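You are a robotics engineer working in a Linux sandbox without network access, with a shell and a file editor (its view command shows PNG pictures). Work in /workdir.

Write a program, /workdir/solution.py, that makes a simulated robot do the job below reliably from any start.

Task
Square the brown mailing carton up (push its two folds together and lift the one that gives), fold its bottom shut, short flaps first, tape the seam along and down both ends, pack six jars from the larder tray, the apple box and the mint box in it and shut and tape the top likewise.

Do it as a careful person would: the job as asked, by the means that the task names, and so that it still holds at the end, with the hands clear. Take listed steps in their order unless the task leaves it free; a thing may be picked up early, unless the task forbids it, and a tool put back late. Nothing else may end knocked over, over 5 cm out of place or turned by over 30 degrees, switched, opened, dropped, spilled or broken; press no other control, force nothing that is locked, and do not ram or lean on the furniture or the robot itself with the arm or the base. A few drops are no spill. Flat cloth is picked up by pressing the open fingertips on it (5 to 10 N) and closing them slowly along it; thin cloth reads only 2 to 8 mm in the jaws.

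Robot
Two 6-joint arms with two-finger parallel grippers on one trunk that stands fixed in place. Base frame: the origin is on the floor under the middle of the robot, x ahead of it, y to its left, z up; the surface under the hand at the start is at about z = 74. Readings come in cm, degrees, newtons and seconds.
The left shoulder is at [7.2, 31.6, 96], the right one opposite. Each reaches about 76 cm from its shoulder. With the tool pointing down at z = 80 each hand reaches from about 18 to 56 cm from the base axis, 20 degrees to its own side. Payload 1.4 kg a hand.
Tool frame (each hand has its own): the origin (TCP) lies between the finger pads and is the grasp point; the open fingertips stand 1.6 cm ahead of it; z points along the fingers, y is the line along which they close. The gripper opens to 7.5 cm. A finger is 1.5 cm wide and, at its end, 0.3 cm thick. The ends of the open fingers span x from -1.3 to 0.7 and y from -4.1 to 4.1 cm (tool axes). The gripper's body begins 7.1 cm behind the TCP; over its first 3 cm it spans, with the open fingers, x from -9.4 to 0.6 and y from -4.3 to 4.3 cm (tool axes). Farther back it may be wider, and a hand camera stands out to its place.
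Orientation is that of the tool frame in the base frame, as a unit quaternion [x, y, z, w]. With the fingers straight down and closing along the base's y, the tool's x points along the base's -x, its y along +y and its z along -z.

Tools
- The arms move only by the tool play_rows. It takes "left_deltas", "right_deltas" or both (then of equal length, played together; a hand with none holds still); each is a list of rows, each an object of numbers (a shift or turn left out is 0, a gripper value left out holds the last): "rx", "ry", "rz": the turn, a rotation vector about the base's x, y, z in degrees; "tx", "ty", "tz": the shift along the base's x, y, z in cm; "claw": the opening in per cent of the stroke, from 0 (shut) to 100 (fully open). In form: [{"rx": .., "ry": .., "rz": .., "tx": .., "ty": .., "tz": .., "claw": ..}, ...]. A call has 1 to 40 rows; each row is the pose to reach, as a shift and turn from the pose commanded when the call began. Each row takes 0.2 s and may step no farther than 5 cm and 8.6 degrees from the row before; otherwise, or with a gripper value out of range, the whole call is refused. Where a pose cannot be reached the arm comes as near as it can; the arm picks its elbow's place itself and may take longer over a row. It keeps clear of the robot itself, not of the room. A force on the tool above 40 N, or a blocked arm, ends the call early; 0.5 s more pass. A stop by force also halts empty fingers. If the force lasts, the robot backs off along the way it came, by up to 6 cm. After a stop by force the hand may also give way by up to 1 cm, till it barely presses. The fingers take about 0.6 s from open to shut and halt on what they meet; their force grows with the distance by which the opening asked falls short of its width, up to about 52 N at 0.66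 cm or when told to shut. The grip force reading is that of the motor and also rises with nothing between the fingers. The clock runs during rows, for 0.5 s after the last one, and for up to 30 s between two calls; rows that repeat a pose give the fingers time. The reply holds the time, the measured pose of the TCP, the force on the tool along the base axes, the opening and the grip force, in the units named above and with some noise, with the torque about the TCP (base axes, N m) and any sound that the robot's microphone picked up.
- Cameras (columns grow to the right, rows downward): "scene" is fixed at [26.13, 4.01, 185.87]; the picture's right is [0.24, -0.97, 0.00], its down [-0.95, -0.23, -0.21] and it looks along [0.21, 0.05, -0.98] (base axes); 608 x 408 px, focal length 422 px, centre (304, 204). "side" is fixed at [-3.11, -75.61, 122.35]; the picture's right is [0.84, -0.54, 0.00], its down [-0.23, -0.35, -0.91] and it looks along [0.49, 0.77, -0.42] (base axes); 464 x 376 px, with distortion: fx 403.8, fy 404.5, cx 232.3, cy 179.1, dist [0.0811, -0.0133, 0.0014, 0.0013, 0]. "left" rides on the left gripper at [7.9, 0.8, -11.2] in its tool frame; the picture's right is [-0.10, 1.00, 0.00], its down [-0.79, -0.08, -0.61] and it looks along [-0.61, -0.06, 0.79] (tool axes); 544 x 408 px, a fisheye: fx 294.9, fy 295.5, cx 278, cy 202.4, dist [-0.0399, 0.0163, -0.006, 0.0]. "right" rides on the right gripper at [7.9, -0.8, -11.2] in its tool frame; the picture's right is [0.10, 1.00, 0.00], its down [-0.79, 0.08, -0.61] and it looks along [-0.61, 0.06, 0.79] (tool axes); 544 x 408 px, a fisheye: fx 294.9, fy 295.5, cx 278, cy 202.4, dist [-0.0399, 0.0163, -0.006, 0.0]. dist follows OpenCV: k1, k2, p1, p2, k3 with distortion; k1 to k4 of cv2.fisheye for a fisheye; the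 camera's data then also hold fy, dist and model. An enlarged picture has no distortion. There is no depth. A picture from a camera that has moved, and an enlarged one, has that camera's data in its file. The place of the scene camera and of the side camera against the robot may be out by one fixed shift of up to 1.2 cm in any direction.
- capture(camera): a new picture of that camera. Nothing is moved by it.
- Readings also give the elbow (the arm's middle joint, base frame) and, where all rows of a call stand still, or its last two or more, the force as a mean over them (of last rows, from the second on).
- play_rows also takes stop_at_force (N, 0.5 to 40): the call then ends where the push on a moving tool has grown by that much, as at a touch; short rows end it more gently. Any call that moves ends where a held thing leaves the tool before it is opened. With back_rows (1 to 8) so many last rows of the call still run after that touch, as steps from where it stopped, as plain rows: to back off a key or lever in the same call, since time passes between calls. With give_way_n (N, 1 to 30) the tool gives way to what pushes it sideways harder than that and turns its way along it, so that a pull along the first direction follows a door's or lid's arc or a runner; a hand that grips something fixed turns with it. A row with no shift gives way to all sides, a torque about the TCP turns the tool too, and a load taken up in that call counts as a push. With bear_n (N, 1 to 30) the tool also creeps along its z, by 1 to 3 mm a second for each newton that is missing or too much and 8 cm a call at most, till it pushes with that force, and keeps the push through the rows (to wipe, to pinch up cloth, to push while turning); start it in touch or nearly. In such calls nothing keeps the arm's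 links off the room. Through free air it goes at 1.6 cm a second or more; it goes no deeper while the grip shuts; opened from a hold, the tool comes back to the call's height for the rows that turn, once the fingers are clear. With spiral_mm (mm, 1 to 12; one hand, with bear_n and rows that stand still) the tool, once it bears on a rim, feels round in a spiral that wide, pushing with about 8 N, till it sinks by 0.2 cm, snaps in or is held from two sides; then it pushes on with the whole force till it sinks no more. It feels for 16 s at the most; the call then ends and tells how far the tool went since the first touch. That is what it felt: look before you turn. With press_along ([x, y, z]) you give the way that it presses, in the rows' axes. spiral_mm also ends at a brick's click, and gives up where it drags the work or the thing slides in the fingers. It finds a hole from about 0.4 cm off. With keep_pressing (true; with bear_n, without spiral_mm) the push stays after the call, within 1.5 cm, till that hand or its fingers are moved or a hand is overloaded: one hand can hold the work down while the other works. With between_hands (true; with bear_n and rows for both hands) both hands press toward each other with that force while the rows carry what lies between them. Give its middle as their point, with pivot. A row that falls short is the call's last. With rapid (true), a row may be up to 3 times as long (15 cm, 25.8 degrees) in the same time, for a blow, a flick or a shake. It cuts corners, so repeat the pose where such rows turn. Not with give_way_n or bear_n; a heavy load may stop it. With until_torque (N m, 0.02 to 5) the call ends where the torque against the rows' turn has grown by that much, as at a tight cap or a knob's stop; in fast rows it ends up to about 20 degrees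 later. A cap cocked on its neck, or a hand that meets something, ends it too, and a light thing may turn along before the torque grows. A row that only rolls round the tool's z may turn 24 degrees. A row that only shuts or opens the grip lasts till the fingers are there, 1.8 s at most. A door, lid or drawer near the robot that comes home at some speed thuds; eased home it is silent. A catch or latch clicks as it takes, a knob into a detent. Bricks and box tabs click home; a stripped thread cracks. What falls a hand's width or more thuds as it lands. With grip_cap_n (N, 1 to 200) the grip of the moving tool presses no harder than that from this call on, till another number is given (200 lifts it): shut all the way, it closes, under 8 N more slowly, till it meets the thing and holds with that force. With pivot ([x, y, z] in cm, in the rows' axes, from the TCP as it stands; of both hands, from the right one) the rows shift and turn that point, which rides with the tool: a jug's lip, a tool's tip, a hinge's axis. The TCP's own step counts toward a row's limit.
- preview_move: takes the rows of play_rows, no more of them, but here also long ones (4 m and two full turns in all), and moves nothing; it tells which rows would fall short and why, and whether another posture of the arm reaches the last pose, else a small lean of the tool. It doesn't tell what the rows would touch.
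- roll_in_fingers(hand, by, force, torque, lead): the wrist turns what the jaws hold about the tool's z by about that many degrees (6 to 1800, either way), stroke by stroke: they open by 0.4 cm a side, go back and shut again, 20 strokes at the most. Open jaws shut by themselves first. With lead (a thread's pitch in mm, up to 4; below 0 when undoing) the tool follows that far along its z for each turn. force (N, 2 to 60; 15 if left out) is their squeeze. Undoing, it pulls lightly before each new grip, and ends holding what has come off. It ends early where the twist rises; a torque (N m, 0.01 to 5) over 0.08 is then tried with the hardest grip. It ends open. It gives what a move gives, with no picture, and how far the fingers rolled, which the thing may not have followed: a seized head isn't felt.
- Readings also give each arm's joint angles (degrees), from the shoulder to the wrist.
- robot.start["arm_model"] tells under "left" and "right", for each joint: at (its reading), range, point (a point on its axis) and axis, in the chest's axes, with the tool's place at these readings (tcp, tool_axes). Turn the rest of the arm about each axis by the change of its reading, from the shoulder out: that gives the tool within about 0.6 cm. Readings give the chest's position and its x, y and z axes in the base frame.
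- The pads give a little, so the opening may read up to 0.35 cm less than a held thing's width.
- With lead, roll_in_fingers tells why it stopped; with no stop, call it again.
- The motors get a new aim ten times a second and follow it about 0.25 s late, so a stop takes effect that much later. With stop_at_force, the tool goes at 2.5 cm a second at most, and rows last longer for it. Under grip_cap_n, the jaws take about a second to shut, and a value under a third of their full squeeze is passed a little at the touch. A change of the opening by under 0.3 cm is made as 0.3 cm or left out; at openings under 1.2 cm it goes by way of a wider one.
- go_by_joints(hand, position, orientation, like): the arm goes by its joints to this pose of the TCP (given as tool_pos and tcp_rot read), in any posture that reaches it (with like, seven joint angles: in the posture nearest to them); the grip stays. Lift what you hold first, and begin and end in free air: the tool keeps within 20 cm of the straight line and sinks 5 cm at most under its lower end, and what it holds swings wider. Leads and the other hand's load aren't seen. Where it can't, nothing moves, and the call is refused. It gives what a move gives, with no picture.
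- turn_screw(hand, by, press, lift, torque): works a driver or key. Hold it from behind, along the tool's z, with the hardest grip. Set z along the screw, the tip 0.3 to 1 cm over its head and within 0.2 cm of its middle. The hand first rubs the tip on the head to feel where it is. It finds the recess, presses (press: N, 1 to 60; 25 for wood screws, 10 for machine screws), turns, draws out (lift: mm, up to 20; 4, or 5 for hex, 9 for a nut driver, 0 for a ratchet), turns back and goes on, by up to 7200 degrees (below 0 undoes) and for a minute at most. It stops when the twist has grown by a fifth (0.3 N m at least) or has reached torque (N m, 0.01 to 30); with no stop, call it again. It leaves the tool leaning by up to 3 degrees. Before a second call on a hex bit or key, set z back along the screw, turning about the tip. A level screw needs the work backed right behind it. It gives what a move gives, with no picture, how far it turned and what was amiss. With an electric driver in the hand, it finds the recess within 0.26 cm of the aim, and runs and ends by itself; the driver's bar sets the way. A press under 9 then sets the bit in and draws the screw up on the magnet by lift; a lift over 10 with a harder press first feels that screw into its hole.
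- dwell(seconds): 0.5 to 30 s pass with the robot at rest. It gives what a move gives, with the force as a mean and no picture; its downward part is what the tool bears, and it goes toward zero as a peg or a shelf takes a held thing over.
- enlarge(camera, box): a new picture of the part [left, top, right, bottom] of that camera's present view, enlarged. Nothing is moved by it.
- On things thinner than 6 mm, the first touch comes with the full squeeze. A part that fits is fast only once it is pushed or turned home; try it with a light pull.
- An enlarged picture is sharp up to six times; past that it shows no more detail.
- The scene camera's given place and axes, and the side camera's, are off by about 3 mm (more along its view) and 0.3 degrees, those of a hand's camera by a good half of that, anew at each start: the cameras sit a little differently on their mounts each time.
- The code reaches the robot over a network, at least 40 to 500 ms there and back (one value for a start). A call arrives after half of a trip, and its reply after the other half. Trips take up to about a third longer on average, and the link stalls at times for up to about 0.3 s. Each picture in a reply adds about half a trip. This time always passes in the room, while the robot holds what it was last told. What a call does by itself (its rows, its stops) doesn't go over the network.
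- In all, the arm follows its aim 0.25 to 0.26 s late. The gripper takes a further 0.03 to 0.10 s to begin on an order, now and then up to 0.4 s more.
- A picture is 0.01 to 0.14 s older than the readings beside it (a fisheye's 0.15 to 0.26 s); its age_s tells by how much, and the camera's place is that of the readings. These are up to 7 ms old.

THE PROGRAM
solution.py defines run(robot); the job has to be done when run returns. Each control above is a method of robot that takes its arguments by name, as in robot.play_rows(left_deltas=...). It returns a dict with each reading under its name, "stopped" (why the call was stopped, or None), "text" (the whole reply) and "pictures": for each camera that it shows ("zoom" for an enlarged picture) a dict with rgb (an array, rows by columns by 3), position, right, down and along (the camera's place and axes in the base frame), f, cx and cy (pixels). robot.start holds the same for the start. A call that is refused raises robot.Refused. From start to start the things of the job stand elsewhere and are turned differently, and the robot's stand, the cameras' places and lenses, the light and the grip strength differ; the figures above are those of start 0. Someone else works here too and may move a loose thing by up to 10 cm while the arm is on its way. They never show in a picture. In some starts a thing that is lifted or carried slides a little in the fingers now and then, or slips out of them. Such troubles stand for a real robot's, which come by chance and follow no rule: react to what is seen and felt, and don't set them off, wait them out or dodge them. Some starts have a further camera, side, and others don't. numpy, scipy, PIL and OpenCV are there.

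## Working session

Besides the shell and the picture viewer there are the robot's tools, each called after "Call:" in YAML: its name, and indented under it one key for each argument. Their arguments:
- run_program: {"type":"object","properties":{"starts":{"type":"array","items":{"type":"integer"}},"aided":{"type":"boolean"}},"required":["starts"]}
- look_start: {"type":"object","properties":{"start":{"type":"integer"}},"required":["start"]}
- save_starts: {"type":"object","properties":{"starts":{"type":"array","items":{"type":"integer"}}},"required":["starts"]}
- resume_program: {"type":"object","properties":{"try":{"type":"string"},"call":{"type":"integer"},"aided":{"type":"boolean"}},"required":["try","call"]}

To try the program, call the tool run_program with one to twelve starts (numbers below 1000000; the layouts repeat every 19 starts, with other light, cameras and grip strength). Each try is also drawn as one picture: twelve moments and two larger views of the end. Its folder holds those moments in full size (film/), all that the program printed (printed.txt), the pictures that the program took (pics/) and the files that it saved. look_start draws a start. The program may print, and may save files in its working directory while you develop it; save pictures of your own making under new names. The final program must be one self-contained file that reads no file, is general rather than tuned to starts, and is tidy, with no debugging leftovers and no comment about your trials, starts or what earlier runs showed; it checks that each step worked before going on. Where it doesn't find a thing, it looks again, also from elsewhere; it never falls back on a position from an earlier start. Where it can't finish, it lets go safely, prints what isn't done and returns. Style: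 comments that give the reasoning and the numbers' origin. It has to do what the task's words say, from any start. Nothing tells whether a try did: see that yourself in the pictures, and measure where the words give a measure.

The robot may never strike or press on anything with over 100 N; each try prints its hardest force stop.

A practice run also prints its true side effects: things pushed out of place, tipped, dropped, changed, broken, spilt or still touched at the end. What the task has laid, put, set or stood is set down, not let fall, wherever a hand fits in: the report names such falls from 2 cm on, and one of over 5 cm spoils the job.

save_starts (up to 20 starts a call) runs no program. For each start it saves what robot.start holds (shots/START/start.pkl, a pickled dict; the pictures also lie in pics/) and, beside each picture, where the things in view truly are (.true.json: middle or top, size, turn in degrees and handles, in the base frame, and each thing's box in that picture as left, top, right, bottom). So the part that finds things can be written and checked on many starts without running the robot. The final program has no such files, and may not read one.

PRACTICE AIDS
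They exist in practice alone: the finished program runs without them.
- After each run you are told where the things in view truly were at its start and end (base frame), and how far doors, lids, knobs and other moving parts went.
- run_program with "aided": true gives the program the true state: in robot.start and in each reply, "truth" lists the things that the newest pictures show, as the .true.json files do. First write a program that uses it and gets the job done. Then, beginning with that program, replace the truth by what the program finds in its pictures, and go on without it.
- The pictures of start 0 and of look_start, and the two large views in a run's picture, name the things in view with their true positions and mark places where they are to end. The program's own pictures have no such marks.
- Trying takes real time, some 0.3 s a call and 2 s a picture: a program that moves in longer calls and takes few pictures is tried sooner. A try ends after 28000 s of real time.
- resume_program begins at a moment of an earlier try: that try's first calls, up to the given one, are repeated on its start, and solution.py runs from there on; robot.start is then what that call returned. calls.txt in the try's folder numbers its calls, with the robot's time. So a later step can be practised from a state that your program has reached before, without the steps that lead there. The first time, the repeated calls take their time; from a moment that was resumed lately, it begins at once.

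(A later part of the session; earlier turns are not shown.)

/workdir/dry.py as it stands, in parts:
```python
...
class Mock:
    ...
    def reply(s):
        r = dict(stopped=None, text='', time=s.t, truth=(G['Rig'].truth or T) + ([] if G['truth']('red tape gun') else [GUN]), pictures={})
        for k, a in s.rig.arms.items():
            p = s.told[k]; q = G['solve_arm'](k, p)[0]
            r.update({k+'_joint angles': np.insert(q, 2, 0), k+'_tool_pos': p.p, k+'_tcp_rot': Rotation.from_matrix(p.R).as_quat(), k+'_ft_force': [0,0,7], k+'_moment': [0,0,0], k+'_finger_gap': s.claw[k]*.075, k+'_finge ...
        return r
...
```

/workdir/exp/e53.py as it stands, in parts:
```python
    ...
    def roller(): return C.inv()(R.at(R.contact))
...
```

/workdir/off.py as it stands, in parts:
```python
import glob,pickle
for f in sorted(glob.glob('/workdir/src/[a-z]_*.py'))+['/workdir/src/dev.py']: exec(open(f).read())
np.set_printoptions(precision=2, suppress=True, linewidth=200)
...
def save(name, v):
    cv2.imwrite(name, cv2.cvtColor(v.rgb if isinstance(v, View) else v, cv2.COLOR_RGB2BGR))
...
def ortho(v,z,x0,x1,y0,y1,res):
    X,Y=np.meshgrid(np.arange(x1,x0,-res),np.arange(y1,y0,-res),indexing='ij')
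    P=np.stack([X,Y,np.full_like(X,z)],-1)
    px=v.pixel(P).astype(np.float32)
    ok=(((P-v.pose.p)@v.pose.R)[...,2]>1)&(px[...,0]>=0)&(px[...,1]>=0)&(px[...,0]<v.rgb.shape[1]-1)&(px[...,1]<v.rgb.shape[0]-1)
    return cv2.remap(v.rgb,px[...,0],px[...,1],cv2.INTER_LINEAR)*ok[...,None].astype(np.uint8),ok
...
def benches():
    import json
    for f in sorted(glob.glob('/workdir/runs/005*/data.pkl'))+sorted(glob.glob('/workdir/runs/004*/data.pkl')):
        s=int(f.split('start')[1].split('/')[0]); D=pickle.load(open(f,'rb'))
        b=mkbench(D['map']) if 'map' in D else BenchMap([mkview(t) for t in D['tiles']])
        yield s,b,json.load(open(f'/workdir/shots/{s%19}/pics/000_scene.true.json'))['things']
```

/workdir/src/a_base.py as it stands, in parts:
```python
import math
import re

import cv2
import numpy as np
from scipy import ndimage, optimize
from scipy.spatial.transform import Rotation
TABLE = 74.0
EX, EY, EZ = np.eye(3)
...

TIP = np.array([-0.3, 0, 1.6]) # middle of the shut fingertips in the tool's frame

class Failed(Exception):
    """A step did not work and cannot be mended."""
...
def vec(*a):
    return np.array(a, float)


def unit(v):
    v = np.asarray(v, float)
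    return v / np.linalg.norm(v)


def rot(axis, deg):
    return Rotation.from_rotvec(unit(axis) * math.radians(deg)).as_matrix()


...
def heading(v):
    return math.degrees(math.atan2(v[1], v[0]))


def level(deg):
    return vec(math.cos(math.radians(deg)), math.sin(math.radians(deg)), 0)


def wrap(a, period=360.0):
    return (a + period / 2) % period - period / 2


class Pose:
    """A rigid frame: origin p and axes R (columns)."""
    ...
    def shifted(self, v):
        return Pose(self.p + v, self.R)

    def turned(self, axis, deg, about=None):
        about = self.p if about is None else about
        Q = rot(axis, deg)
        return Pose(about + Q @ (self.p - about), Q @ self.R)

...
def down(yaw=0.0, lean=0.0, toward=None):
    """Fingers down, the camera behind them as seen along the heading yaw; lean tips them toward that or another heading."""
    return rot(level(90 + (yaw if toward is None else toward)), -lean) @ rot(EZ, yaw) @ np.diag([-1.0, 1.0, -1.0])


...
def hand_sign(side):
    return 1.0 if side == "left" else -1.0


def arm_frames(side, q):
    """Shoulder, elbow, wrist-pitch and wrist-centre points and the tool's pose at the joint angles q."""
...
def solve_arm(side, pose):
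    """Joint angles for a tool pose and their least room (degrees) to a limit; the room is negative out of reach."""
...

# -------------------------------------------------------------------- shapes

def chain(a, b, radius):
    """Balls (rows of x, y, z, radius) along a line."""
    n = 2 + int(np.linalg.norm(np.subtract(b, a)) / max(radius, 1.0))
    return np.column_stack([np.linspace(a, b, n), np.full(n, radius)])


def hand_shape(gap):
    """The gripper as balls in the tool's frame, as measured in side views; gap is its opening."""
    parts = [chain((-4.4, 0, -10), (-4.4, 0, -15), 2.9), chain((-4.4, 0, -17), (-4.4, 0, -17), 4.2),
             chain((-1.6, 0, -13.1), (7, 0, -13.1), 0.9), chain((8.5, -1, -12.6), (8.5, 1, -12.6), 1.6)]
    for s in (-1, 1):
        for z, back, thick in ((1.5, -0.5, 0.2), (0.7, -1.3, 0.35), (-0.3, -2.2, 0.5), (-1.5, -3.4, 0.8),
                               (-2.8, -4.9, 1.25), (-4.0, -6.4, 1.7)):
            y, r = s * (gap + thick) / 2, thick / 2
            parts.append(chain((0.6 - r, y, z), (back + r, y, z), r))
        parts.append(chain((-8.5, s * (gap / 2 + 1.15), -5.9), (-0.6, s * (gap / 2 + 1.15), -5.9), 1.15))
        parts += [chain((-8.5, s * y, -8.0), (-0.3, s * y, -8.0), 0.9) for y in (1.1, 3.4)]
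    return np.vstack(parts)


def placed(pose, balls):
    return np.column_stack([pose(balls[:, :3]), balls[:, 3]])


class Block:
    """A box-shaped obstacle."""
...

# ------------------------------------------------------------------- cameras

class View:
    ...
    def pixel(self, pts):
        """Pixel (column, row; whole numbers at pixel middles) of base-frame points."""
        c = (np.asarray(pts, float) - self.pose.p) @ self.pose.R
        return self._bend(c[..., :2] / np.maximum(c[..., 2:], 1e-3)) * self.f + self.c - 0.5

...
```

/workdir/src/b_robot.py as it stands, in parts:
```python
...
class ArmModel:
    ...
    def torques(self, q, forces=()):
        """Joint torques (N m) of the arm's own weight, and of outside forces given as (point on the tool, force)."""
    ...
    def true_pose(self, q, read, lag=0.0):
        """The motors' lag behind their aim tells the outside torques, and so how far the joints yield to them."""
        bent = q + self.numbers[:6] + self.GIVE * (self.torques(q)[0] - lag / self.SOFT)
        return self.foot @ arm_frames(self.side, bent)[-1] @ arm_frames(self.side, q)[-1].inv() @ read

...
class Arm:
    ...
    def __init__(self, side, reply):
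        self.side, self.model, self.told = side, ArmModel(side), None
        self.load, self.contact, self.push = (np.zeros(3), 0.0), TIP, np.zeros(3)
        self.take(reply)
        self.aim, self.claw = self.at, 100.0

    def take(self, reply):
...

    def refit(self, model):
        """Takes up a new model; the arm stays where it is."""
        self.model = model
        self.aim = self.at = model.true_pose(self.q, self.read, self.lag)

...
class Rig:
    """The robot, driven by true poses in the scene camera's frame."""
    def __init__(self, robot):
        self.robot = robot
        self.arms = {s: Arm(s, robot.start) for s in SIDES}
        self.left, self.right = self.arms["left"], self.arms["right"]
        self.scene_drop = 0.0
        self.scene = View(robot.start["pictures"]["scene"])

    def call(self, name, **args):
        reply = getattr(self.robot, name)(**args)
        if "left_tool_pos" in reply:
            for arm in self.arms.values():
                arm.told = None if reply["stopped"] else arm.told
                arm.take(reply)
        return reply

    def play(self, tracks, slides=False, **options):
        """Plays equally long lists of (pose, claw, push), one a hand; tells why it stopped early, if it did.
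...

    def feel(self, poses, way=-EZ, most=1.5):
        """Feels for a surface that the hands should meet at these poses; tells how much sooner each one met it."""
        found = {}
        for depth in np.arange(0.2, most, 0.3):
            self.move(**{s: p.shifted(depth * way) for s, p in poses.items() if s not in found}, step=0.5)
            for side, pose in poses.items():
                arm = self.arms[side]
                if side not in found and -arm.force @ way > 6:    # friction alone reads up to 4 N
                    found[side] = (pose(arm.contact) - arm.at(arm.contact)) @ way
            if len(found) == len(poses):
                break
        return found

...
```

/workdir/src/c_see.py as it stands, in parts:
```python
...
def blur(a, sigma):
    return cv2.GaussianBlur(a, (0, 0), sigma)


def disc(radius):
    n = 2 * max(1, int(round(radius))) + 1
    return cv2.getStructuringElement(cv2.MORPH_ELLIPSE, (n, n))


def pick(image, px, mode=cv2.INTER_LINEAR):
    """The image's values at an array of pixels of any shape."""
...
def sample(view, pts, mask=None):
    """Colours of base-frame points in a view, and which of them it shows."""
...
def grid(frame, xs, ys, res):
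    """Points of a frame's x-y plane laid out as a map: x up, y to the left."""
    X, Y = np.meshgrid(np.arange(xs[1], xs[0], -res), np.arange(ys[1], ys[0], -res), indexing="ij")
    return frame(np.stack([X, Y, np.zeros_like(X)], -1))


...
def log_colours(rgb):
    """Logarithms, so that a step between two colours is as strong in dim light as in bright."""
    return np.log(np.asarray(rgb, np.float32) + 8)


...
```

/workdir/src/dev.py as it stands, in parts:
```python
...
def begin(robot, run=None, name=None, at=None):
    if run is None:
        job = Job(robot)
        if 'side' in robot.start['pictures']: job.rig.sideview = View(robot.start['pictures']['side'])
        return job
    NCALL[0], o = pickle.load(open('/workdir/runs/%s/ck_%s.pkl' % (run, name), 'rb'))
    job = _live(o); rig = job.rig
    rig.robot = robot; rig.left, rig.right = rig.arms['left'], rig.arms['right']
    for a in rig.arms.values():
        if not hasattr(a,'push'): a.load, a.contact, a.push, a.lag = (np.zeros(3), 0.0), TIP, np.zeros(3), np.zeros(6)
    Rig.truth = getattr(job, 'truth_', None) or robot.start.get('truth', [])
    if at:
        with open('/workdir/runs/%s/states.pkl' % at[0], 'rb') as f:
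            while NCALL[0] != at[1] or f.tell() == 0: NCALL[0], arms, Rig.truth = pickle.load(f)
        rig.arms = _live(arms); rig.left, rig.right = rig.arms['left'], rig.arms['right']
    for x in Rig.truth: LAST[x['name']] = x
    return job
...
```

```bash
cd /workdir; python3 - <<'E'
s=open('src/a_base.py').read()
s=s.replace("import math\nimport re\n","import functools\nimport itertools\nimport math\nimport re\n")
s=s.replace('''def hand_shape(gap):''','''@functools.lru_cache(64)
def hand_shape(gap):''')
s=s.replace('''# -------------------------------------------------------------------- shapes
''','''def glide(side, a, b):
    """Poses along the straight line between two postures; unlike a straight line of the tool it meets no joint limit."""
    qa, qb = solve_arm(side, a)[0], solve_arm(side, b)[0]
    distance, angle = a.gap(b)
    n = math.ceil(max(np.abs(qb - qa).max() / 7.5, distance / 3.8, angle / 7.5, 0.1))
    return [arm_frames(side, qa + k / n * (qb - qa))[-1] for k in range(1, n)] + [b]


def eased(side, pose, about=None, room=6):
    """The pose, with the fingers tipped away from the shoulder as far as it takes to reach it."""
    across = level(90 + heading(pose.p - vec(6, 30 * hand_sign(side), 0)))
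    poses = [pose.turned(across, -lean, about) for lean in range(0, 61, 4)]
    return max(poses, key=lambda p: min(solve_arm(side, p)[1], room))


# -------------------------------------------------------------------- shapes
''')
s=s.replace('''# ------------------------------------------------------------------- cameras
''','''class Balls:
    """An obstacle made of balls."""

    def __init__(self, balls):
        self.balls = balls

    def distance(self, balls):
        return np.min(spatial.distance.cdist(self.balls[:, :3], balls[:, :3]) - self.balls[:, 3:] - balls[:, 3])


# ------------------------------------------------------------------- cameras
''')
s=s.replace("from scipy import ndimage, optimize","from scipy import ndimage, optimize, spatial")
open('src/a_base.py','w').write(s)

s=open('src/b_robot.py').read()
s=s.replace('''        self.load, self.contact, self.push = (np.zeros(3), 0.0), TIP, np.zeros(3)
        self.take(reply)
        self.aim, self.claw = self.at, 100.0
''','''        self.contact, self.push, self.adrift = TIP, np.zeros(3), False
        self.carry()
        self.take(reply)
        self.aim, self.claw = self.at, 100.0

    def carry(self, balls=np.zeros((0, 4)), point=np.zeros(3), weight=0.0):
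        self.held, self.load = balls, (point, weight)

    def shape(self, pose=None, claw=None):
        """The arm, the hand and what it holds as balls."""
        pose = pose or self.aim
        gap = self.gap if len(self.held) else STROKE * (self.claw if claw is None else claw) / 100
        shoulder, elbow, pitch, centre, _ = arm_frames(self.side, solve_arm(self.side, pose)[0])
        return np.vstack([placed(pose, hand_shape(round(gap, 1))), placed(pose, self.held),
                          chain(shoulder, elbow, 3.6), chain(elbow, pitch, 3.4), chain(pitch, centre, 3.6)])
''')
s=s.replace('''    def refit(self, model):''','''    def catch_up(self):
        """A stop leaves the motors' aim unknown by some millimetres; in free air they lag it only by the load."""
        self.lag = -self.model.SOFT * self.model.torques(self.q, [(self.load[0], -self.load[1] * EZ)])[1]
        self.told = arm_frames(self.side, solve_arm(self.side, self.read)[0] + self.lag)[-1]
        self.at, self.adrift = self.model.true_pose(self.q, self.read, self.lag), False

    def refit(self, model):''')
s=s.replace('''                arm.told = None if reply["stopped"] else arm.told
''','''                if reply["stopped"]:
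                    arm.told, arm.adrift = None, True
''')
s=s.replace('''        self.scene_drop = 0.0
''','''        self.obstacles = {"bench": Block(Pose((50, 0, TABLE - 20)), (200, 300, 40)),
                          "stand": Block(Pose((0, 0, 80)), (32, 86, 8))}
        self.scene_drop = 0.0
''')
s=s.replace('''    def feel(self,''','''    def clearance(self, side, pose, claw=None, ignore=()):
        """How far an arm at this pose would be from the nearest thing, the other arm included."""
        balls = self.arms[side].shape(pose, claw)
        other = Balls(self.arms["right" if side == "left" else "left"].shape())
        return min(o.distance(balls) for name, o in [*self.obstacles.items(), ("arm", other)] if name not in ignore)

    def travel(self, side, goal, claw=None, margin=2.5):
        """Brings a hand to a pose through free air, rising or drawing back at either end as far as is needed."""
        arm = self.arms[side]
        start, claw = arm.aim, arm.claw if claw is None else claw
        wide = max(claw, arm.claw)
        ends = [(p, self.clearance(side, p, wide)) for p in (start, goal)]

        def ways_out(p):
            raised = [eased(side, p.shifted(h * EZ)) for h in (4, 9, 15, 22)]
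            return [p] + [r for r in raised + [p.shifted(-d * p.R[:, 2]) for d in (5, 10)] if solve_arm(side, r)[1] > 2]

        @functools.lru_cache(None)
        def spare(a, b):
            # Near its ends a path cannot keep more distance than the ends themselves do.
            return min(self.clearance(side, p, wide) + 0.2 - min(margin, *(c + 0.2 * p.gap(e)[0] for e, c in ends))
                       for p in glide(side, a, b))

        high = eased(side, Pose((30, 38 * hand_sign(side), 104), down(0, 20)))
        routes = [[start, *[p for p in vias if p not in (None, start, goal)], goal]
                  for vias in itertools.product(ways_out(start), (None, high), ways_out(goal))]
        routes.sort(key=lambda r: sum(a.gap(b)[0] for a, b in zip(r, r[1:])))
        route = next((r for r in routes if all(spare(a, b) >= 0 for a, b in zip(r, r[1:]))), None)
        if route is None:
            route = max(routes, key=lambda r: min(spare(a, b) for a, b in zip(r, r[1:])))
            if min(spare(a, b) for a, b in zip(route, route[1:])) < 0.5 - margin:
                raise Failed("the %s arm has no free way" % side)
        path = [p for a, b in zip(route, route[1:]) for p in glide(side, a, b)]
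        stopped = self.play({side: [(p, claw, np.zeros(3)) for p in path + path[-1:]]})
        if arm.adrift and not stopped:
            arm.catch_up()
        return stopped

    def feel(self,''')
open('src/b_robot.py','w').write(s)
s=open('src/a_base.py').read()
s=s.replace("TIP = np.array([-0.3, 0, 1.6]) # middle of the shut fingertips in the tool's frame","STROKE = 7.5                      # the gripper's widest opening\nTIP = np.array([-0.3, 0, 1.6])    # middle of the shut fingertips in the tool's frame")
open('src/a_base.py','w').write(s)

s=open('src/dev.py').read()
s=s.replace("""        if not hasattr(a,'push'): a.load""","""        a.__dict__.setdefault('adrift',True); a.__dict__.setdefault('held',np.zeros((0,4)))
        if not hasattr(a,'push'): a.load""")
s=s.replace("""    Rig.truth = getattr(job, 'truth_', None)""","""    if not hasattr(rig,'obstacles'): rig.obstacles={"bench": Block(Pose((50, 0, TABLE - 20)), (200, 300, 40)),"stand": Block(Pose((0, 0, 80)), (32, 86, 8))}
    Rig.truth = getattr(job, 'truth_', None)""")
open('src/dev.py','w').write(s)
E
python3 - <<'E'
import json,glob
for s in range(19):
    T={}
    J=[]
    for f in glob.glob(f'/workdir/shots/{s}/pics/*.true.json'):
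        for t in json.load(open(f))['things']:
            if t['name']=='jar':
                if t['centre'][:2] not in J: J.append(t['centre'][:2])
            else: T[t['name']]=t
    g=lambda n:(T[n]['centre'][:2],T[n]['yaw']) if n in T else None
    print(s,'C',g('brown mailing carton'),'gun',g('red tape gun'),'A',g('apple box'),'M',g('mint box'),'jar0',min(J) if J else None)
E
```

```text
0 C ([41.0, 13.6], -87.0) gun None A ([39.9, -38.1], -88.0) M ([54.3, -39.4], -67.0) jar0 [36.6, 32.3]
1 C ([49.0, -10.9], -113.0) gun None A ([48.6, -54.3], -89.0) M ([64.2, -55.4], -102.0) jar0 [46.6, 17.3]
2 C ([42.4, 0.3], -110.0) gun None A ([43.8, -51.8], -102.0) M ([56.1, -49.3], -58.0) jar0 [41.6, 22.3]
3 C ([42.4, 1.3], -78.0) gun None A ([48.5, -47.3], -69.0) M ([56.0, -47.6], -59.0) jar0 [41.6, 22.3]
4 C ([46.8, -1.4], -110.0) gun None A ([48.8, -52.2], -100.0) M ([63.3, -55.7], -74.0) jar0 [46.6, 17.3]
5 C ([49.6, 19.0], -90.0) gun None A ([47.6, -33.5], -109.0) M ([61.1, -35.3], -93.0) jar0 [46.6, 37.3]
6 C ([42.8, -9.6], -96.0) gun None A ([43.9, -52.3], -83.0) M ([55.2, -54.7], -69.0) jar0 [41.6, 17.3]
7 C ([39.5, 2.5], -101.0) gun None A ([39.7, -48.3], -72.0) M ([51.8, -48.4], -101.0) jar0 [36.6, 22.3]
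8 C ([35.2, 3.1], -93.0) gun None A ([36.4, -50.4], -95.0) M ([47.8, -47.3], -88.0) jar0 [31.6, 22.3]
9 C ([52.1, 8.1], -113.0) gun None A ([52.4, -44.8], -84.0) M ([67.8, -44.9], -117.0) jar0 [51.6, 27.3]
10 C ([37.1, 5.1], -98.0) gun None A ([38.1, -44.0], -94.0) M ([54.6, -44.8], -81.0) jar0 [36.6, 27.3]
11 C ([38.7, 4.3], -87.0) gun None A ([40.7, -49.7], -75.0) M ([50.8, -50.4], -96.0) jar0 [36.6, 22.3]
12 C ([39.3, 5.3], -110.0) gun ([48.2, -21.0], 3.0) A ([38.8, -41.8], -91.0) M ([50.1, -40.0], -107.0) jar0 [36.6, 32.3]
13 C ([43.8, 6.1], -67.0) gun None A ([44.9, -39.4], -81.0) M ([57.8, -40.6], -71.0) jar0 [41.6, 32.3]
14 C ([48.1, 17.5], -90.0) gun None A ([45.5, -33.0], -90.0) M ([56.5, -33.0], -90.0) jar0 [41.6, 37.3]
15 C ([43.5, 17.1], -88.0) gun None A ([47.4, -34.6], -64.0) M ([56.5, -35.3], -87.0) jar0 [41.6, 37.3]
16 C ([40.5, 8.6], -95.0) gun None A ([42.1, -37.8], -76.0) M ([49.2, -38.5], -74.0) jar0 [36.6, 32.3]
17 C ([41.9, 4.4], -64.0) gun None A ([46.9, -43.6], -105.0) M ([56.9, -42.1], -77.0) jar0 [41.6, 27.3]
18 C ([39.3, 6.5], -72.0) gun ([46.9, -25.9], 18.0) A ([37.7, -44.4], -100.0) M ([50.7, -44.4], -99.0) jar0 [36.6, 27.3]
```

```bash
cd /workdir; cat > k.py <<'E'
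exec(open('off.py').read())
ims=[]
for s,b,T in benches():
    im=cv2.resize(b.rgb,None,fx=.66,fy=.66,interpolation=cv2.INTER_AREA); cv2.putText(im,str(s),(5,20),0,.7,(255,255,0),2); ims.append(im)
ims.append(ims[0]*0)
save('v.png',np.vstack([np.hstack(ims[i:i+3]) for i in range(0,12,3)]))
E
python3 k.py
```

```text
(no output)
```

View /workdir/v.png

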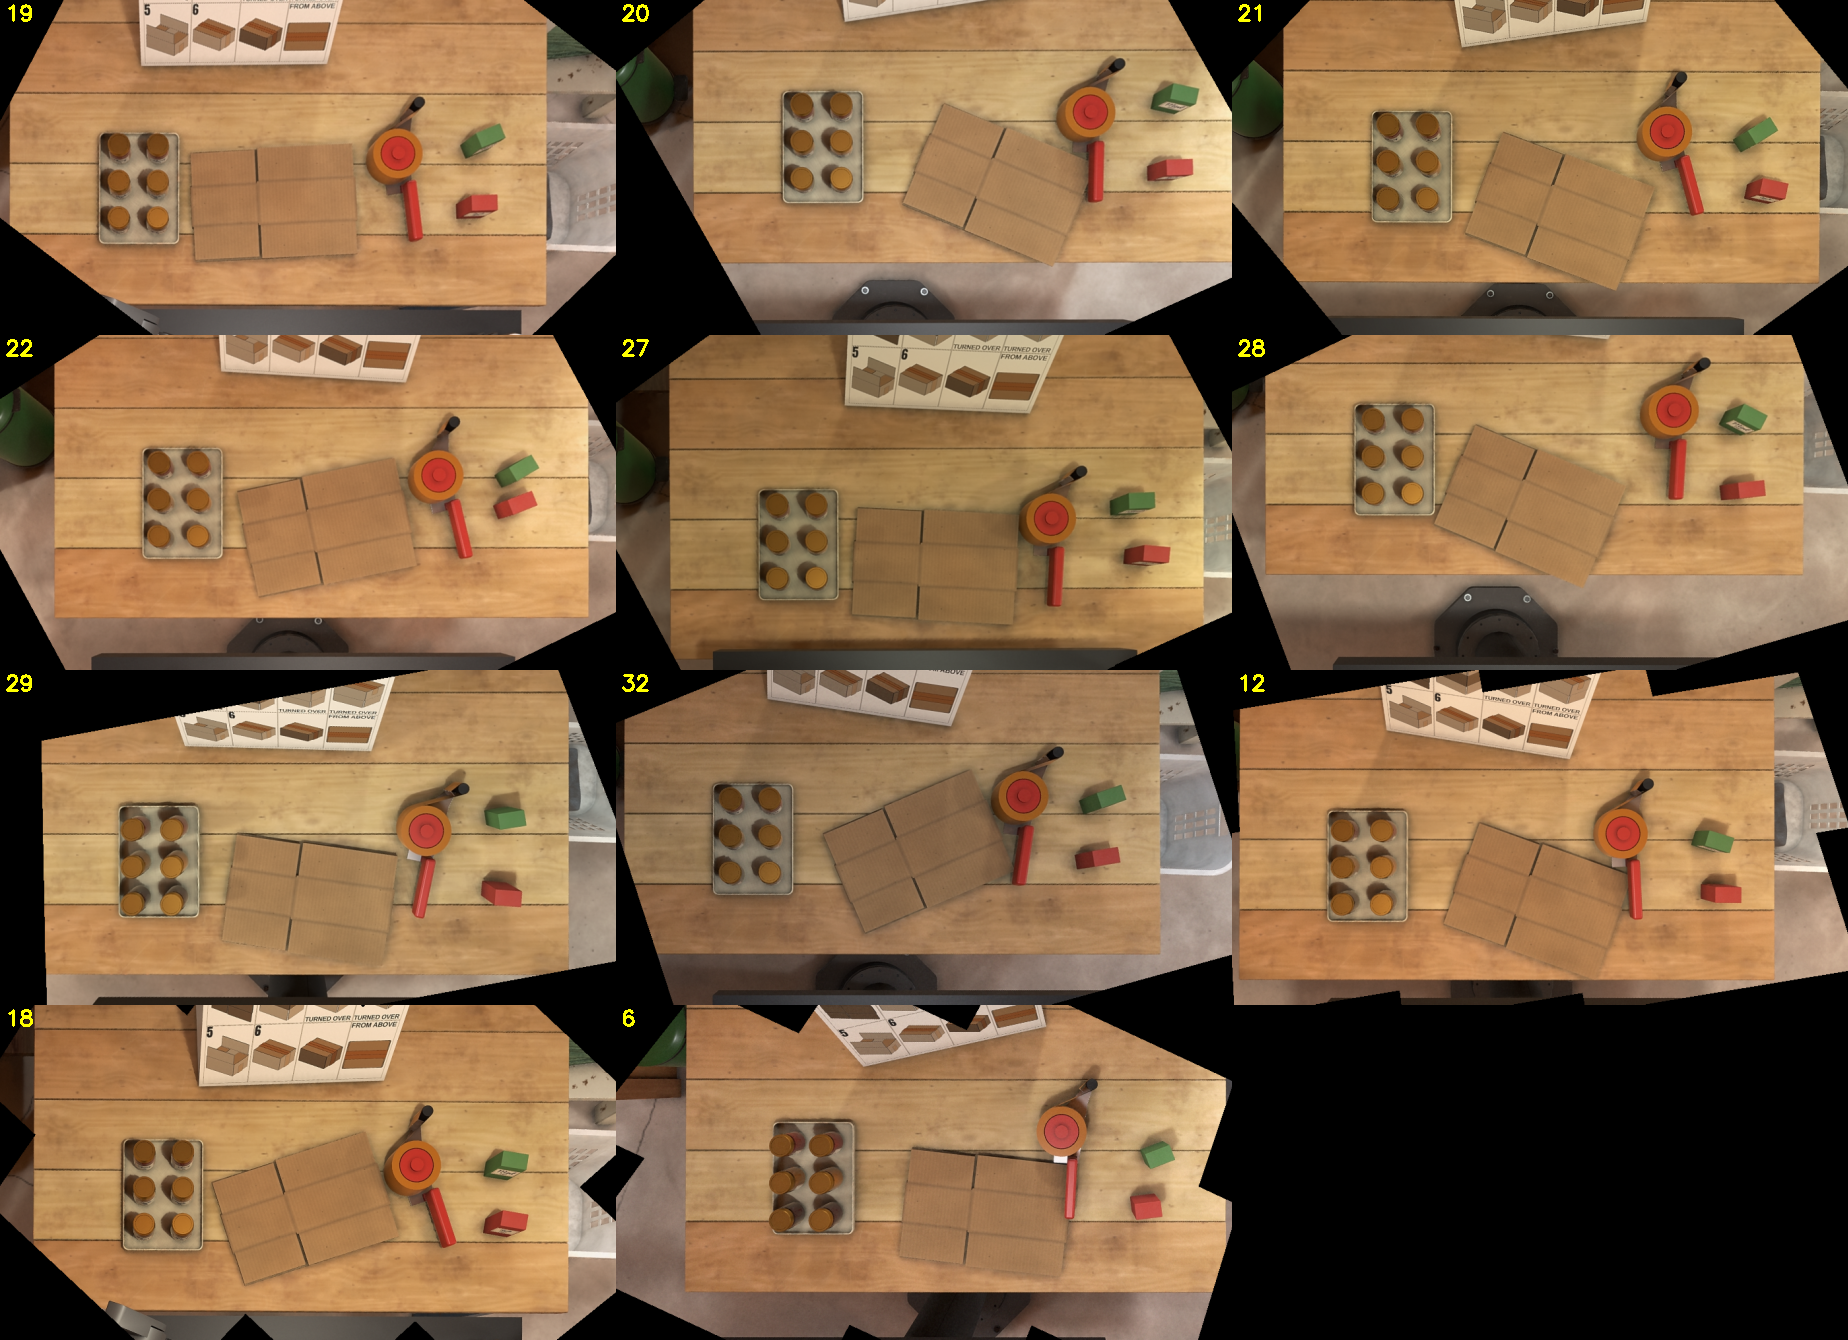

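```bash
cd /workdir; cat > k.py <<'E'
exec(open('off.py').read())
rows=[]
for s,b,T in benches():
    if s not in (19,28,32,6,29): continue
    J=np.mean([t['centre'][:2] for t in T if t['name']=='jar'],0); A=[t for t in T if t['name']=='apple box'][0]['centre']; M=[t for t in T if t['name']=='mint box'][0]['centre']
    ims=[ortho(b,81,J[0]-12,J[0]+12,J[1]-9,J[1]+9,.08)[0],ortho(b,81.2,A[0]-6,A[0]+18,A[1]-7,A[1]+7,.08)[0],ortho(b,79,J[0]-14,J[0]+22,J[1]-68,J[1]-45,.12)[0]]
    rows.append(np.hstack([i[:300] for i in ims]))
    for n,p,z in (('lid',[t['centre'] for t in T if t['name']=='jar'][0],81),('apple',A,81.2),('mint',M,81.2),('wood',(J[0]+18,J[1]-20),74),('tray',J,74.4),('floor',(J[0]-29,-25),74)):
        print(n,sample(b,vec(p[0],p[1],z)[None])[0][0].astype(int),end=' ')
    print()
w=min(r.shape[1] for r in rows); rows=[r[:,:w] for r in rows]+[rows[0][:,:w]*0]
save('v.png',np.vstack([np.hstack(rows[:3]),np.hstack(rows[3:6])]))
E
python3 k.py
```

```text
lid [151  92  35] apple [198  76  64] mint [100 130  77] wood [202 153 101] tray [159 138 111] floor [72 66 63] 
lid [131  84  30] apple [193  76  62] mint [ 98 132  75] wood [190 147  92] tray [143 129 101] floor [190 160 134] 
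lid [171 118  48] apple [186  76  65] mint [ 94 131  77] wood [200 161 106] tray [151 138 112] floor [177 157 137] 
lid [117  77  33] apple [163  68  62] mint [ 80 111  70] wood [149 117  79] tray [116 107  93] floor [135 115 105] 
lid [124  75  29] apple [197  78  69] mint [107 144  89] wood [180 140  95] tray [117  72  28] floor [38 31 27] 
```

View /workdir/v.png

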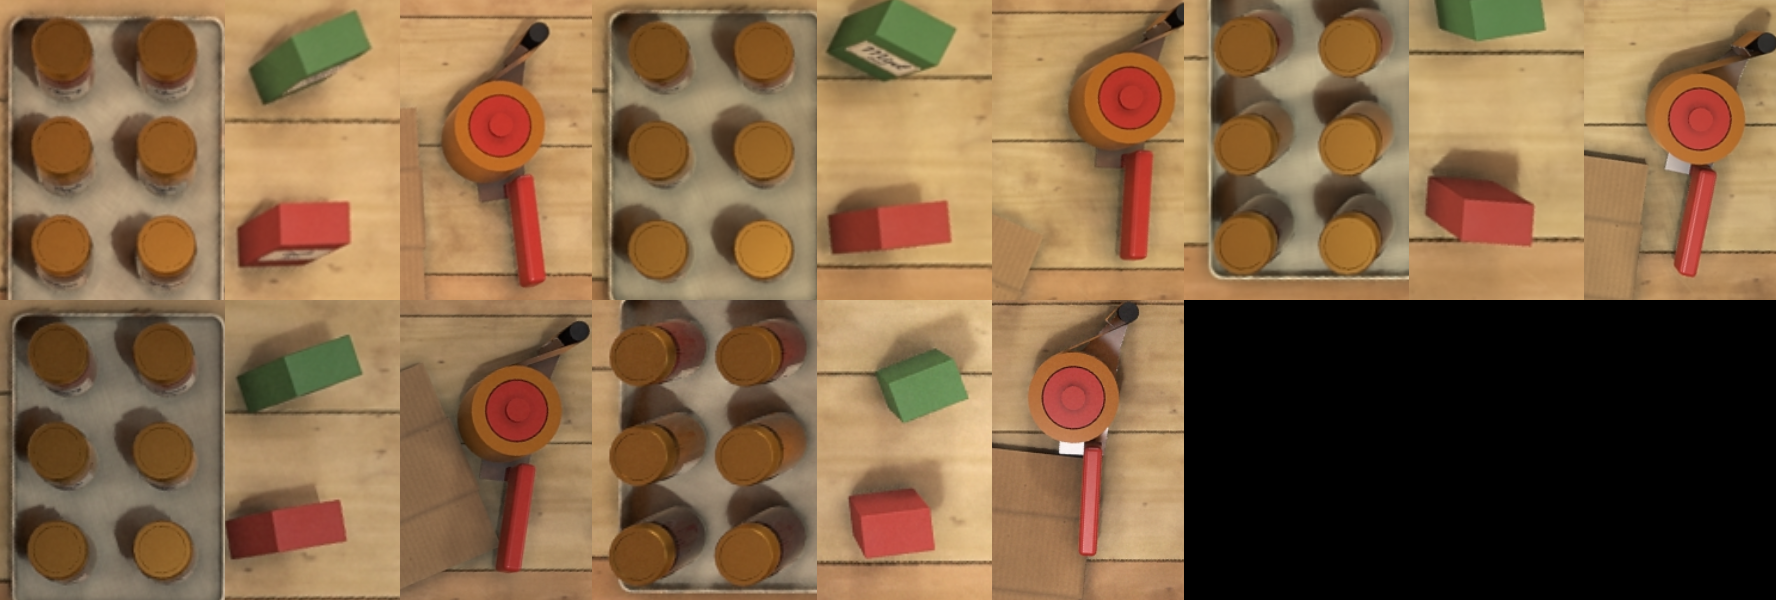

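```bash
cd /workdir; cat > src/c_things.py <<'E'


# Jars and boxes have their origin in the middle of their top; the gun has it at the front of its handle, x toward the roller.
JAR_RADIUS, JAR_HEIGHT, LID_HEIGHT, TRAY_FLOOR = 2.5, 6.6, 1.3, 0.4
BOX = vec(5.6, 3.4, 7.2)
GUN_Z, HUB, ROLLER, ROLLER_RADIUS = 2.9, vec(5.9, 2.5, 0), vec(16.45, -3.4, 0), 1.2


def drum(middle, radius, low, high):
    a = np.linspace(0, 2 * np.pi, 28, endpoint=False)
    return np.vstack([np.column_stack([radius * np.cos(a), radius * np.sin(a), np.full_like(a, z)]) for z in (low, high)]) + middle


def brick(low, high):
    return np.array(list(itertools.product(*(np.linspace(a, b, 3) for a, b in zip(low, high)))))


LID_SOLIDS = [drum((0, 0, 0), JAR_RADIUS - 0.1, -LID_HEIGHT, 0)]
BOX_SOLIDS = [brick(BOX * (-0.5, -0.5, -1), BOX * (0.5, 0.5, 0))]
GUN_SOLIDS = [drum(HUB, 3.75, 2.4, 2.5), np.vstack([brick((-13, -1.1, -0.8), (0, 1.1, 0.8)), brick((-13, -0.6, -1.3), (0, 0.6, 1.3))])]


def tints(view):
    """Red over green and green over blue, as logarithms and counted from the colour that the bench has in this camera."""
    c = blur(log_colours(view.rgb), 0.7)
    return c[..., 0] - c[..., 1] - view.wood[0], c[..., 1] - c[..., 2] - view.wood[1]


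def wood_tint(colours):
    c = log_colours(colours).reshape(-1, 3)
    return np.median(c[:, :2] - c[:, 1:], axis=0)


def likeness(view, colour):
    """From 0 to 1. Against the wood, red reads (0.6, -0.25), green (-0.5, 0.05), and lids and tape (0.2, 0.45)."""
    a, b = tints(view)
    margins = {"red": (a - b - 0.42, a - 0.2), "green": (-0.27 - a, b + 0.22), "gold": (1.3 * (b - 0.2), 0.3 - a + b)}[colour]
    return np.clip(0.5 + 2.5 * np.minimum(*margins), 0, 1)


def outline(view, points, n=48):
    """Evenly spread pixels on the outline of a convex solid, with the outward directions."""
    hull = cv2.convexHull(view.pixel(points).astype(np.float32))[:, 0]
    edges = np.roll(hull, -1, 0) - hull
    lengths = np.linalg.norm(edges, axis=1) + 1e-6
    ends = np.cumsum(lengths)
    along = (np.arange(n) + 0.5) / n * ends[-1]
    k = np.searchsorted(ends, along)
    way = edges[k] / lengths[k, None]
    return hull[k] + way * (along - ends[k] + lengths[k])[:, None], way[:, ::-1] * (1, -1)


def cm_in_pixels(view, point):
    return view.f[0] / ((point - view.pose.p) @ view.pose.R[:, 2] if not view.model else np.linalg.norm(point - view.pose.p))


def outline_score(view, image, solids, pose, reach):
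    """How much more of a colour lies just inside than just outside the solids' outlines (1 at best)."""
    px, out = (np.vstack(v) for v in zip(*(outline(view, pose(solid)) for solid in solids)))
    steps = reach * cm_in_pixels(view, pose.p) * vec(-1, -0.6, -0.25, 0.25, 0.6, 1)
    at = px + steps[:, None, None] * out
    values = ndimage.map_coordinates(image, [at[..., 1], at[..., 0]], order=1)
    return values[:3].mean() - values[3:].mean()


def nudged(pose, v):
    """The pose moved over the bench by v[:2] and turned by v[2] tenths of a radian."""
    return pose.shifted(vec(v[0], v[1], 0)).turned(EZ, 5.73 * v[2]) if len(v) > 2 else pose.shifted(vec(*v, 0))


def climb(score, pose, step, freedoms=3):
    """The best pose near this one, and its score."""
    first = np.vstack([np.zeros(freedoms), step * np.eye(freedoms)])
    best = optimize.minimize(lambda v: -score(nudged(pose, v)), first[0], method="Nelder-Mead",
                             options=dict(initial_simplex=first, xatol=0.04 * step, fatol=1e-3))
    return nudged(pose, best.x), -best.fun


def fit_outline(view, image, solids, guesses, freedoms=3):
    wide, fine = (functools.partial(outline_score, view, image, solids, reach=r) for r in (1.0, 0.35))
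    fits = [climb(fine, climb(wide, g, 0.7, freedoms)[0], 0.25, freedoms) for g in sorted(guesses, key=wide)[-3:]]
    return max(fits, key=lambda f: f[1])


def blobs(view, image, z, middle, half, radius):
    """Places at a height where a colour fills a disc of this radius, the fullest first."""
    res = 0.25
    pts = grid(Pose((*middle[:2], z)), (-half, half), (-half, half), res)
    ahead = (pts - view.pose.p) @ view.pose.R[:, 2] > 1
    flat = pick(image, view.pixel(pts)) * ahead
    kernel = disc(radius / res).astype(np.float32)
    filled = blur(cv2.filter2D(flat, -1, kernel / kernel.sum()), 3)
    found = []
    while filled.max() > 0.45 and len(found) < 24:
        k = np.unravel_index(filled.argmax(), filled.shape)
        found.append(pts[k])
        filled[np.linalg.norm(pts - pts[k], axis=-1) < max(2 * radius, 3.5)] = 0
    return found


def distinct(fits, least):
    """The poses of those fits that score well enough, the best first, each place once."""
    kept = []
    for pose, score in sorted(fits, key=lambda f: -f[1]):
        if score > least and all(pose.gap(k)[0] > 3 for k in kept):
            kept.append(pose)
    return kept


def find_jars(view, middle, half, floor=TRAY_FLOOR):
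    image = likeness(view, "gold")
    spots = blobs(view, image, TABLE + floor + JAR_HEIGHT, middle, half, 2.1)
    return distinct([fit_outline(view, image, LID_SOLIDS, [Pose(p)], 2) for p in spots], 0.4)


def find_boxes(view, colour, middle, half, floor=0.0):
    image = likeness(view, colour)
    fits = []
    for p in blobs(view, image, TABLE + floor + BOX[2], middle, half, 1.5):
        # The blob may be the top or a side, which shows nearer to the camera.
        away = unit(vec(*(p - view.pose.p)[:2], 0))
        guesses = [Pose(p + d * away, rot(EZ, yaw)) for d in (0, 1.5, 3) for yaw in range(0, 180, 15)]
        fits.append(fit_outline(view, image, BOX_SOLIDS, guesses))
    return distinct(fits, 0.62)


def find_gun(view, middle, half):
    image = likeness(view, "red")
    fits = []
    for p in blobs(view, image, TABLE + GUN_Z + 2.5, middle, half, 3.3):
        guesses = [Pose(p - 2.5 * EZ, rot(EZ, yaw)) @ Pose(-HUB) for yaw in range(0, 360, 4)]
        fits.append(fit_outline(view, image, GUN_SOLIDS, guesses))
    return next(iter(distinct(fits, 0.5)), None)


def find_bench_edges(bench):
    """The x of the bench's front edge and the y of its right end: the floor is greyer than the wood."""
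    wood = tints(bench)[1] > -0.14
    edges = []
    for axis, band in ((0, np.abs(bench.points[..., 1]) < 45), (1, np.abs(bench.points[..., 0] - 55) < 14)):
        votes = np.where(band & bench.seen, np.where(wood, 1.0, -1.0), 0.0).sum(1 - axis)
        edges.append(np.take(bench.points, np.argmax(np.cumsum(votes)), axis)[0, axis])
    return edges
E
cat > k.py <<'E'
exec(open('off.py').read())
import json
E={19:(19,36.5),20:(29,21.5),21:(24,26.5),22:(24,26.5),27:(14,26.5),28:(34,31.5),29:(19,31.5),32:(24,36.5),12:(19,36.5),18:(19,31.5),6:(24,21.5)}
_d=distinct
def distinct(f,l):
    SC.append(sorted([round(float(s),2) for p,s in f],reverse=True)[:9]); return _d(f,l)
for s,b,T in benches():
    SC=[]; t0=time.time()
    b.wood=wood_tint(b.rgb[b.seen&(np.abs(b.points[...,1])<45)&(np.abs(b.points[...,0]-55)<20)])
    J=find_jars(b,vec(50,25),28); TJ=np.array([t['centre'] for t in T if t['name']=='jar'])
    e=np.array([(j.p-TJ[np.argmin(np.linalg.norm(TJ-j.p,axis=1))])[:2] for j in J]); off=e.mean(0)
    o=''
    for n,c in (('apple box','red'),('mint box','green')):
        t=[t for t in T if t['name']==n][0]; B=find_boxes(b,c,vec(50,-35),32)
        o+=' %s %d %s %.0f'%(c,len(B),(B[0].p[:2]-t['centre'][:2]-off).round(1),wrap(heading(B[0].R[:,0])-t['yaw'],180)) if B else ' NONE'
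    G=find_gun(b,vec(50,-30),32); g=[t for t in T if 'gun' in t['name']]
    print(s,len(J),'off',off,'sd',e.std(0),o,'gun',G.p[:2].round(1),'%.0f'%heading(G.R[:,0]),(G(2.33,1.62,0)[:2]-off-g[0]['centre'][:2],g[0]['yaw']) if g else '','edges',np.round(find_bench_edges(b)-off-[E[s][0],E[s][1]-92],1),'%.1fs'%(time.time()-t0)); print('    ',SC)
E
python3 k.py
```

```text
19 6 off [ 0.32 -0.01] sd [0.04 0.05]  NONE NONE gun [ 45.8 -23.6] 8  edges [-0.8 -0.5] 1.1s
     [[0.74, 0.73, 0.71, 0.7, 0.69, 0.68], [0.56, 0.56, 0.56, 0.42, 0.42, 0.42, 0.28, 0.28, 0.23], [0.5, 0.5, 0.5, 0.14, 0.14, 0.13], [0.69, 0.16, 0.16, 0.13]]
20 6 off [-0.2  -0.45] sd [0.02 0.05]  NONE NONE gun [ 55.  -39.7] -0  edges [-0.5 -0.7] 1.0s
     [[0.76, 0.74, 0.73, 0.72, 0.72, 0.71], [0.57, 0.57, 0.57, 0.41, 0.41, 0.41, 0.41, 0.29, 0.29], [0.51, 0.51], [0.68, 0.16, 0.14, 0.13]]
21 6 off [0.32 0.48] sd [0.06 0.06]  red 1 [-0.2 -0. ] 1 green 1 [-0.1 -0.1] -1 gun [ 51.6 -33.2] 16  edges [-0.5 -0.5] 0.9s
     [[0.8, 0.79, 0.78, 0.77, 0.74, 0.7], [0.65, 0.65, 0.39, 0.39, 0.39, 0.34, 0.32, 0.32, 0.31], [0.68, 0.68, 0.68], [0.8, 0.18, 0.14]]
22 6 off [ 0.08 -0.1 ] sd [0.06 0.04]  red 1 [0.2 0.4] -0 NONE gun [ 49.9 -33.7] 14  edges [-0.4  0.3] 0.8s
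     [[0.72, 0.72, 0.69, 0.68, 0.65, 0.64], [0.73, 0.73, 0.73, 0.37, 0.34, 0.34, 0.33, 0.32, 0.23], [0.59, 0.59, 0.59], [0.69, 0.13, 0.13]]
27 6 off [0.69 0.07] sd [0.03 0.01]  NONE NONE gun [ 39.4 -30.8] -2  edges [1.9 0.1] 0.8s
     [[0.76, 0.75, 0.73, 0.72, 0.71, 0.71], [0.47, 0.47, 0.41, 0.41, 0.4, 0.29, 0.29, 0.15], [0.49, 0.49, 0.49], [0.67, 0.14, 0.14]]
28 6 off [ 0.03 -0.39] sd [0.02 0.02]  red 1 [ 0.  -0.4] -0 NONE gun [ 63.7 -32.1] -2  edges [-0.5 -0.9] 0.8s
     [[0.81, 0.78, 0.76, 0.74, 0.74, 0.72], [0.73, 0.73, 0.73, 0.4, 0.4, 0.4, 0.4, 0.3, 0.29], [0.54, 0.54], [0.72, 0.14, 0.1]]
29 6 off [0.35 0.05] sd [0.02 0.02]  red 1 [-0.1 -0.2] -2 green 1 [-0.  -0.1] -1 gun [ 46.  -28.6] -11  edges [-0.5 -0.7] 0.9s
     [[0.76, 0.76, 0.75, 0.75, 0.73, 0.71], [0.77, 0.77, 0.77, 0.38, 0.38, 0.38, 0.37, 0.3, 0.29], [0.66, 0.66, 0.66], [0.8, 0.2, 0.16]]
32 6 off [-0.05  0.3 ] sd [0.02 0.04]  red 1 [ 0. -0.] 1 green 1 [-0.   0.1] 0 gun [ 52. -24.] -7  edges [-0.6 -0.3] 1.0s
     [[0.8, 0.78, 0.76, 0.73, 0.73, 0.68], [0.76, 0.76, 0.76, 0.36, 0.36, 0.36, 0.36, 0.35, 0.3], [0.68, 0.68, 0.68, 0.13], [0.78, 0.14, 0.11]]
12 6 off [-0.86  0.41] sd [0.02 0.04]  red 1 [-0.2  0.2] -1 NONE gun [ 45.1 -22.2] 4 (array([-0.01,  0.17]), 3.0) edges [-0.6 -0.1] 0.9s
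     [[0.76, 0.75, 0.75, 0.73, 0.73, 0.68], [0.76, 0.76, 0.76, 0.35, 0.34, 0.33, 0.33, 0.32, 0.3], [0.57, 0.57], [0.79, 0.2, 0.16]]
18 6 off [ 0.01 -0.45] sd [0.04 0.03]  red 1 [-0.3  0.2] 1 NONE gun [ 45.1 -28.6] 19 (array([-0.13,  0.05]), 18.0) edges [-0.8 -0. ] 1.0s
     [[0.8, 0.78, 0.78, 0.77, 0.77, 0.75], [0.68, 0.68, 0.68, 0.38, 0.38, 0.38, 0.38, 0.38, 0.32], [0.6, 0.6, 0.13], [0.74, 0.18, 0.15, 0.14]]
6 6 off [-0.46  1.  ] sd [0.07 0.09]  red 1 [-0.2 -0.4] 0 green 1 [-0.1 -0.5] 0 gun [ 53.9 -35.5] -2  edges [-0.9 -1. ] 0.7s
     [[0.84, 0.82, 0.81, 0.79, 0.74, 0.71, 0.15], [0.84, 0.38, 0.38, 0.35, 0.26, 0.26, 0.26, 0.25, 0.24], [0.71], [0.84, 0.17]]
```

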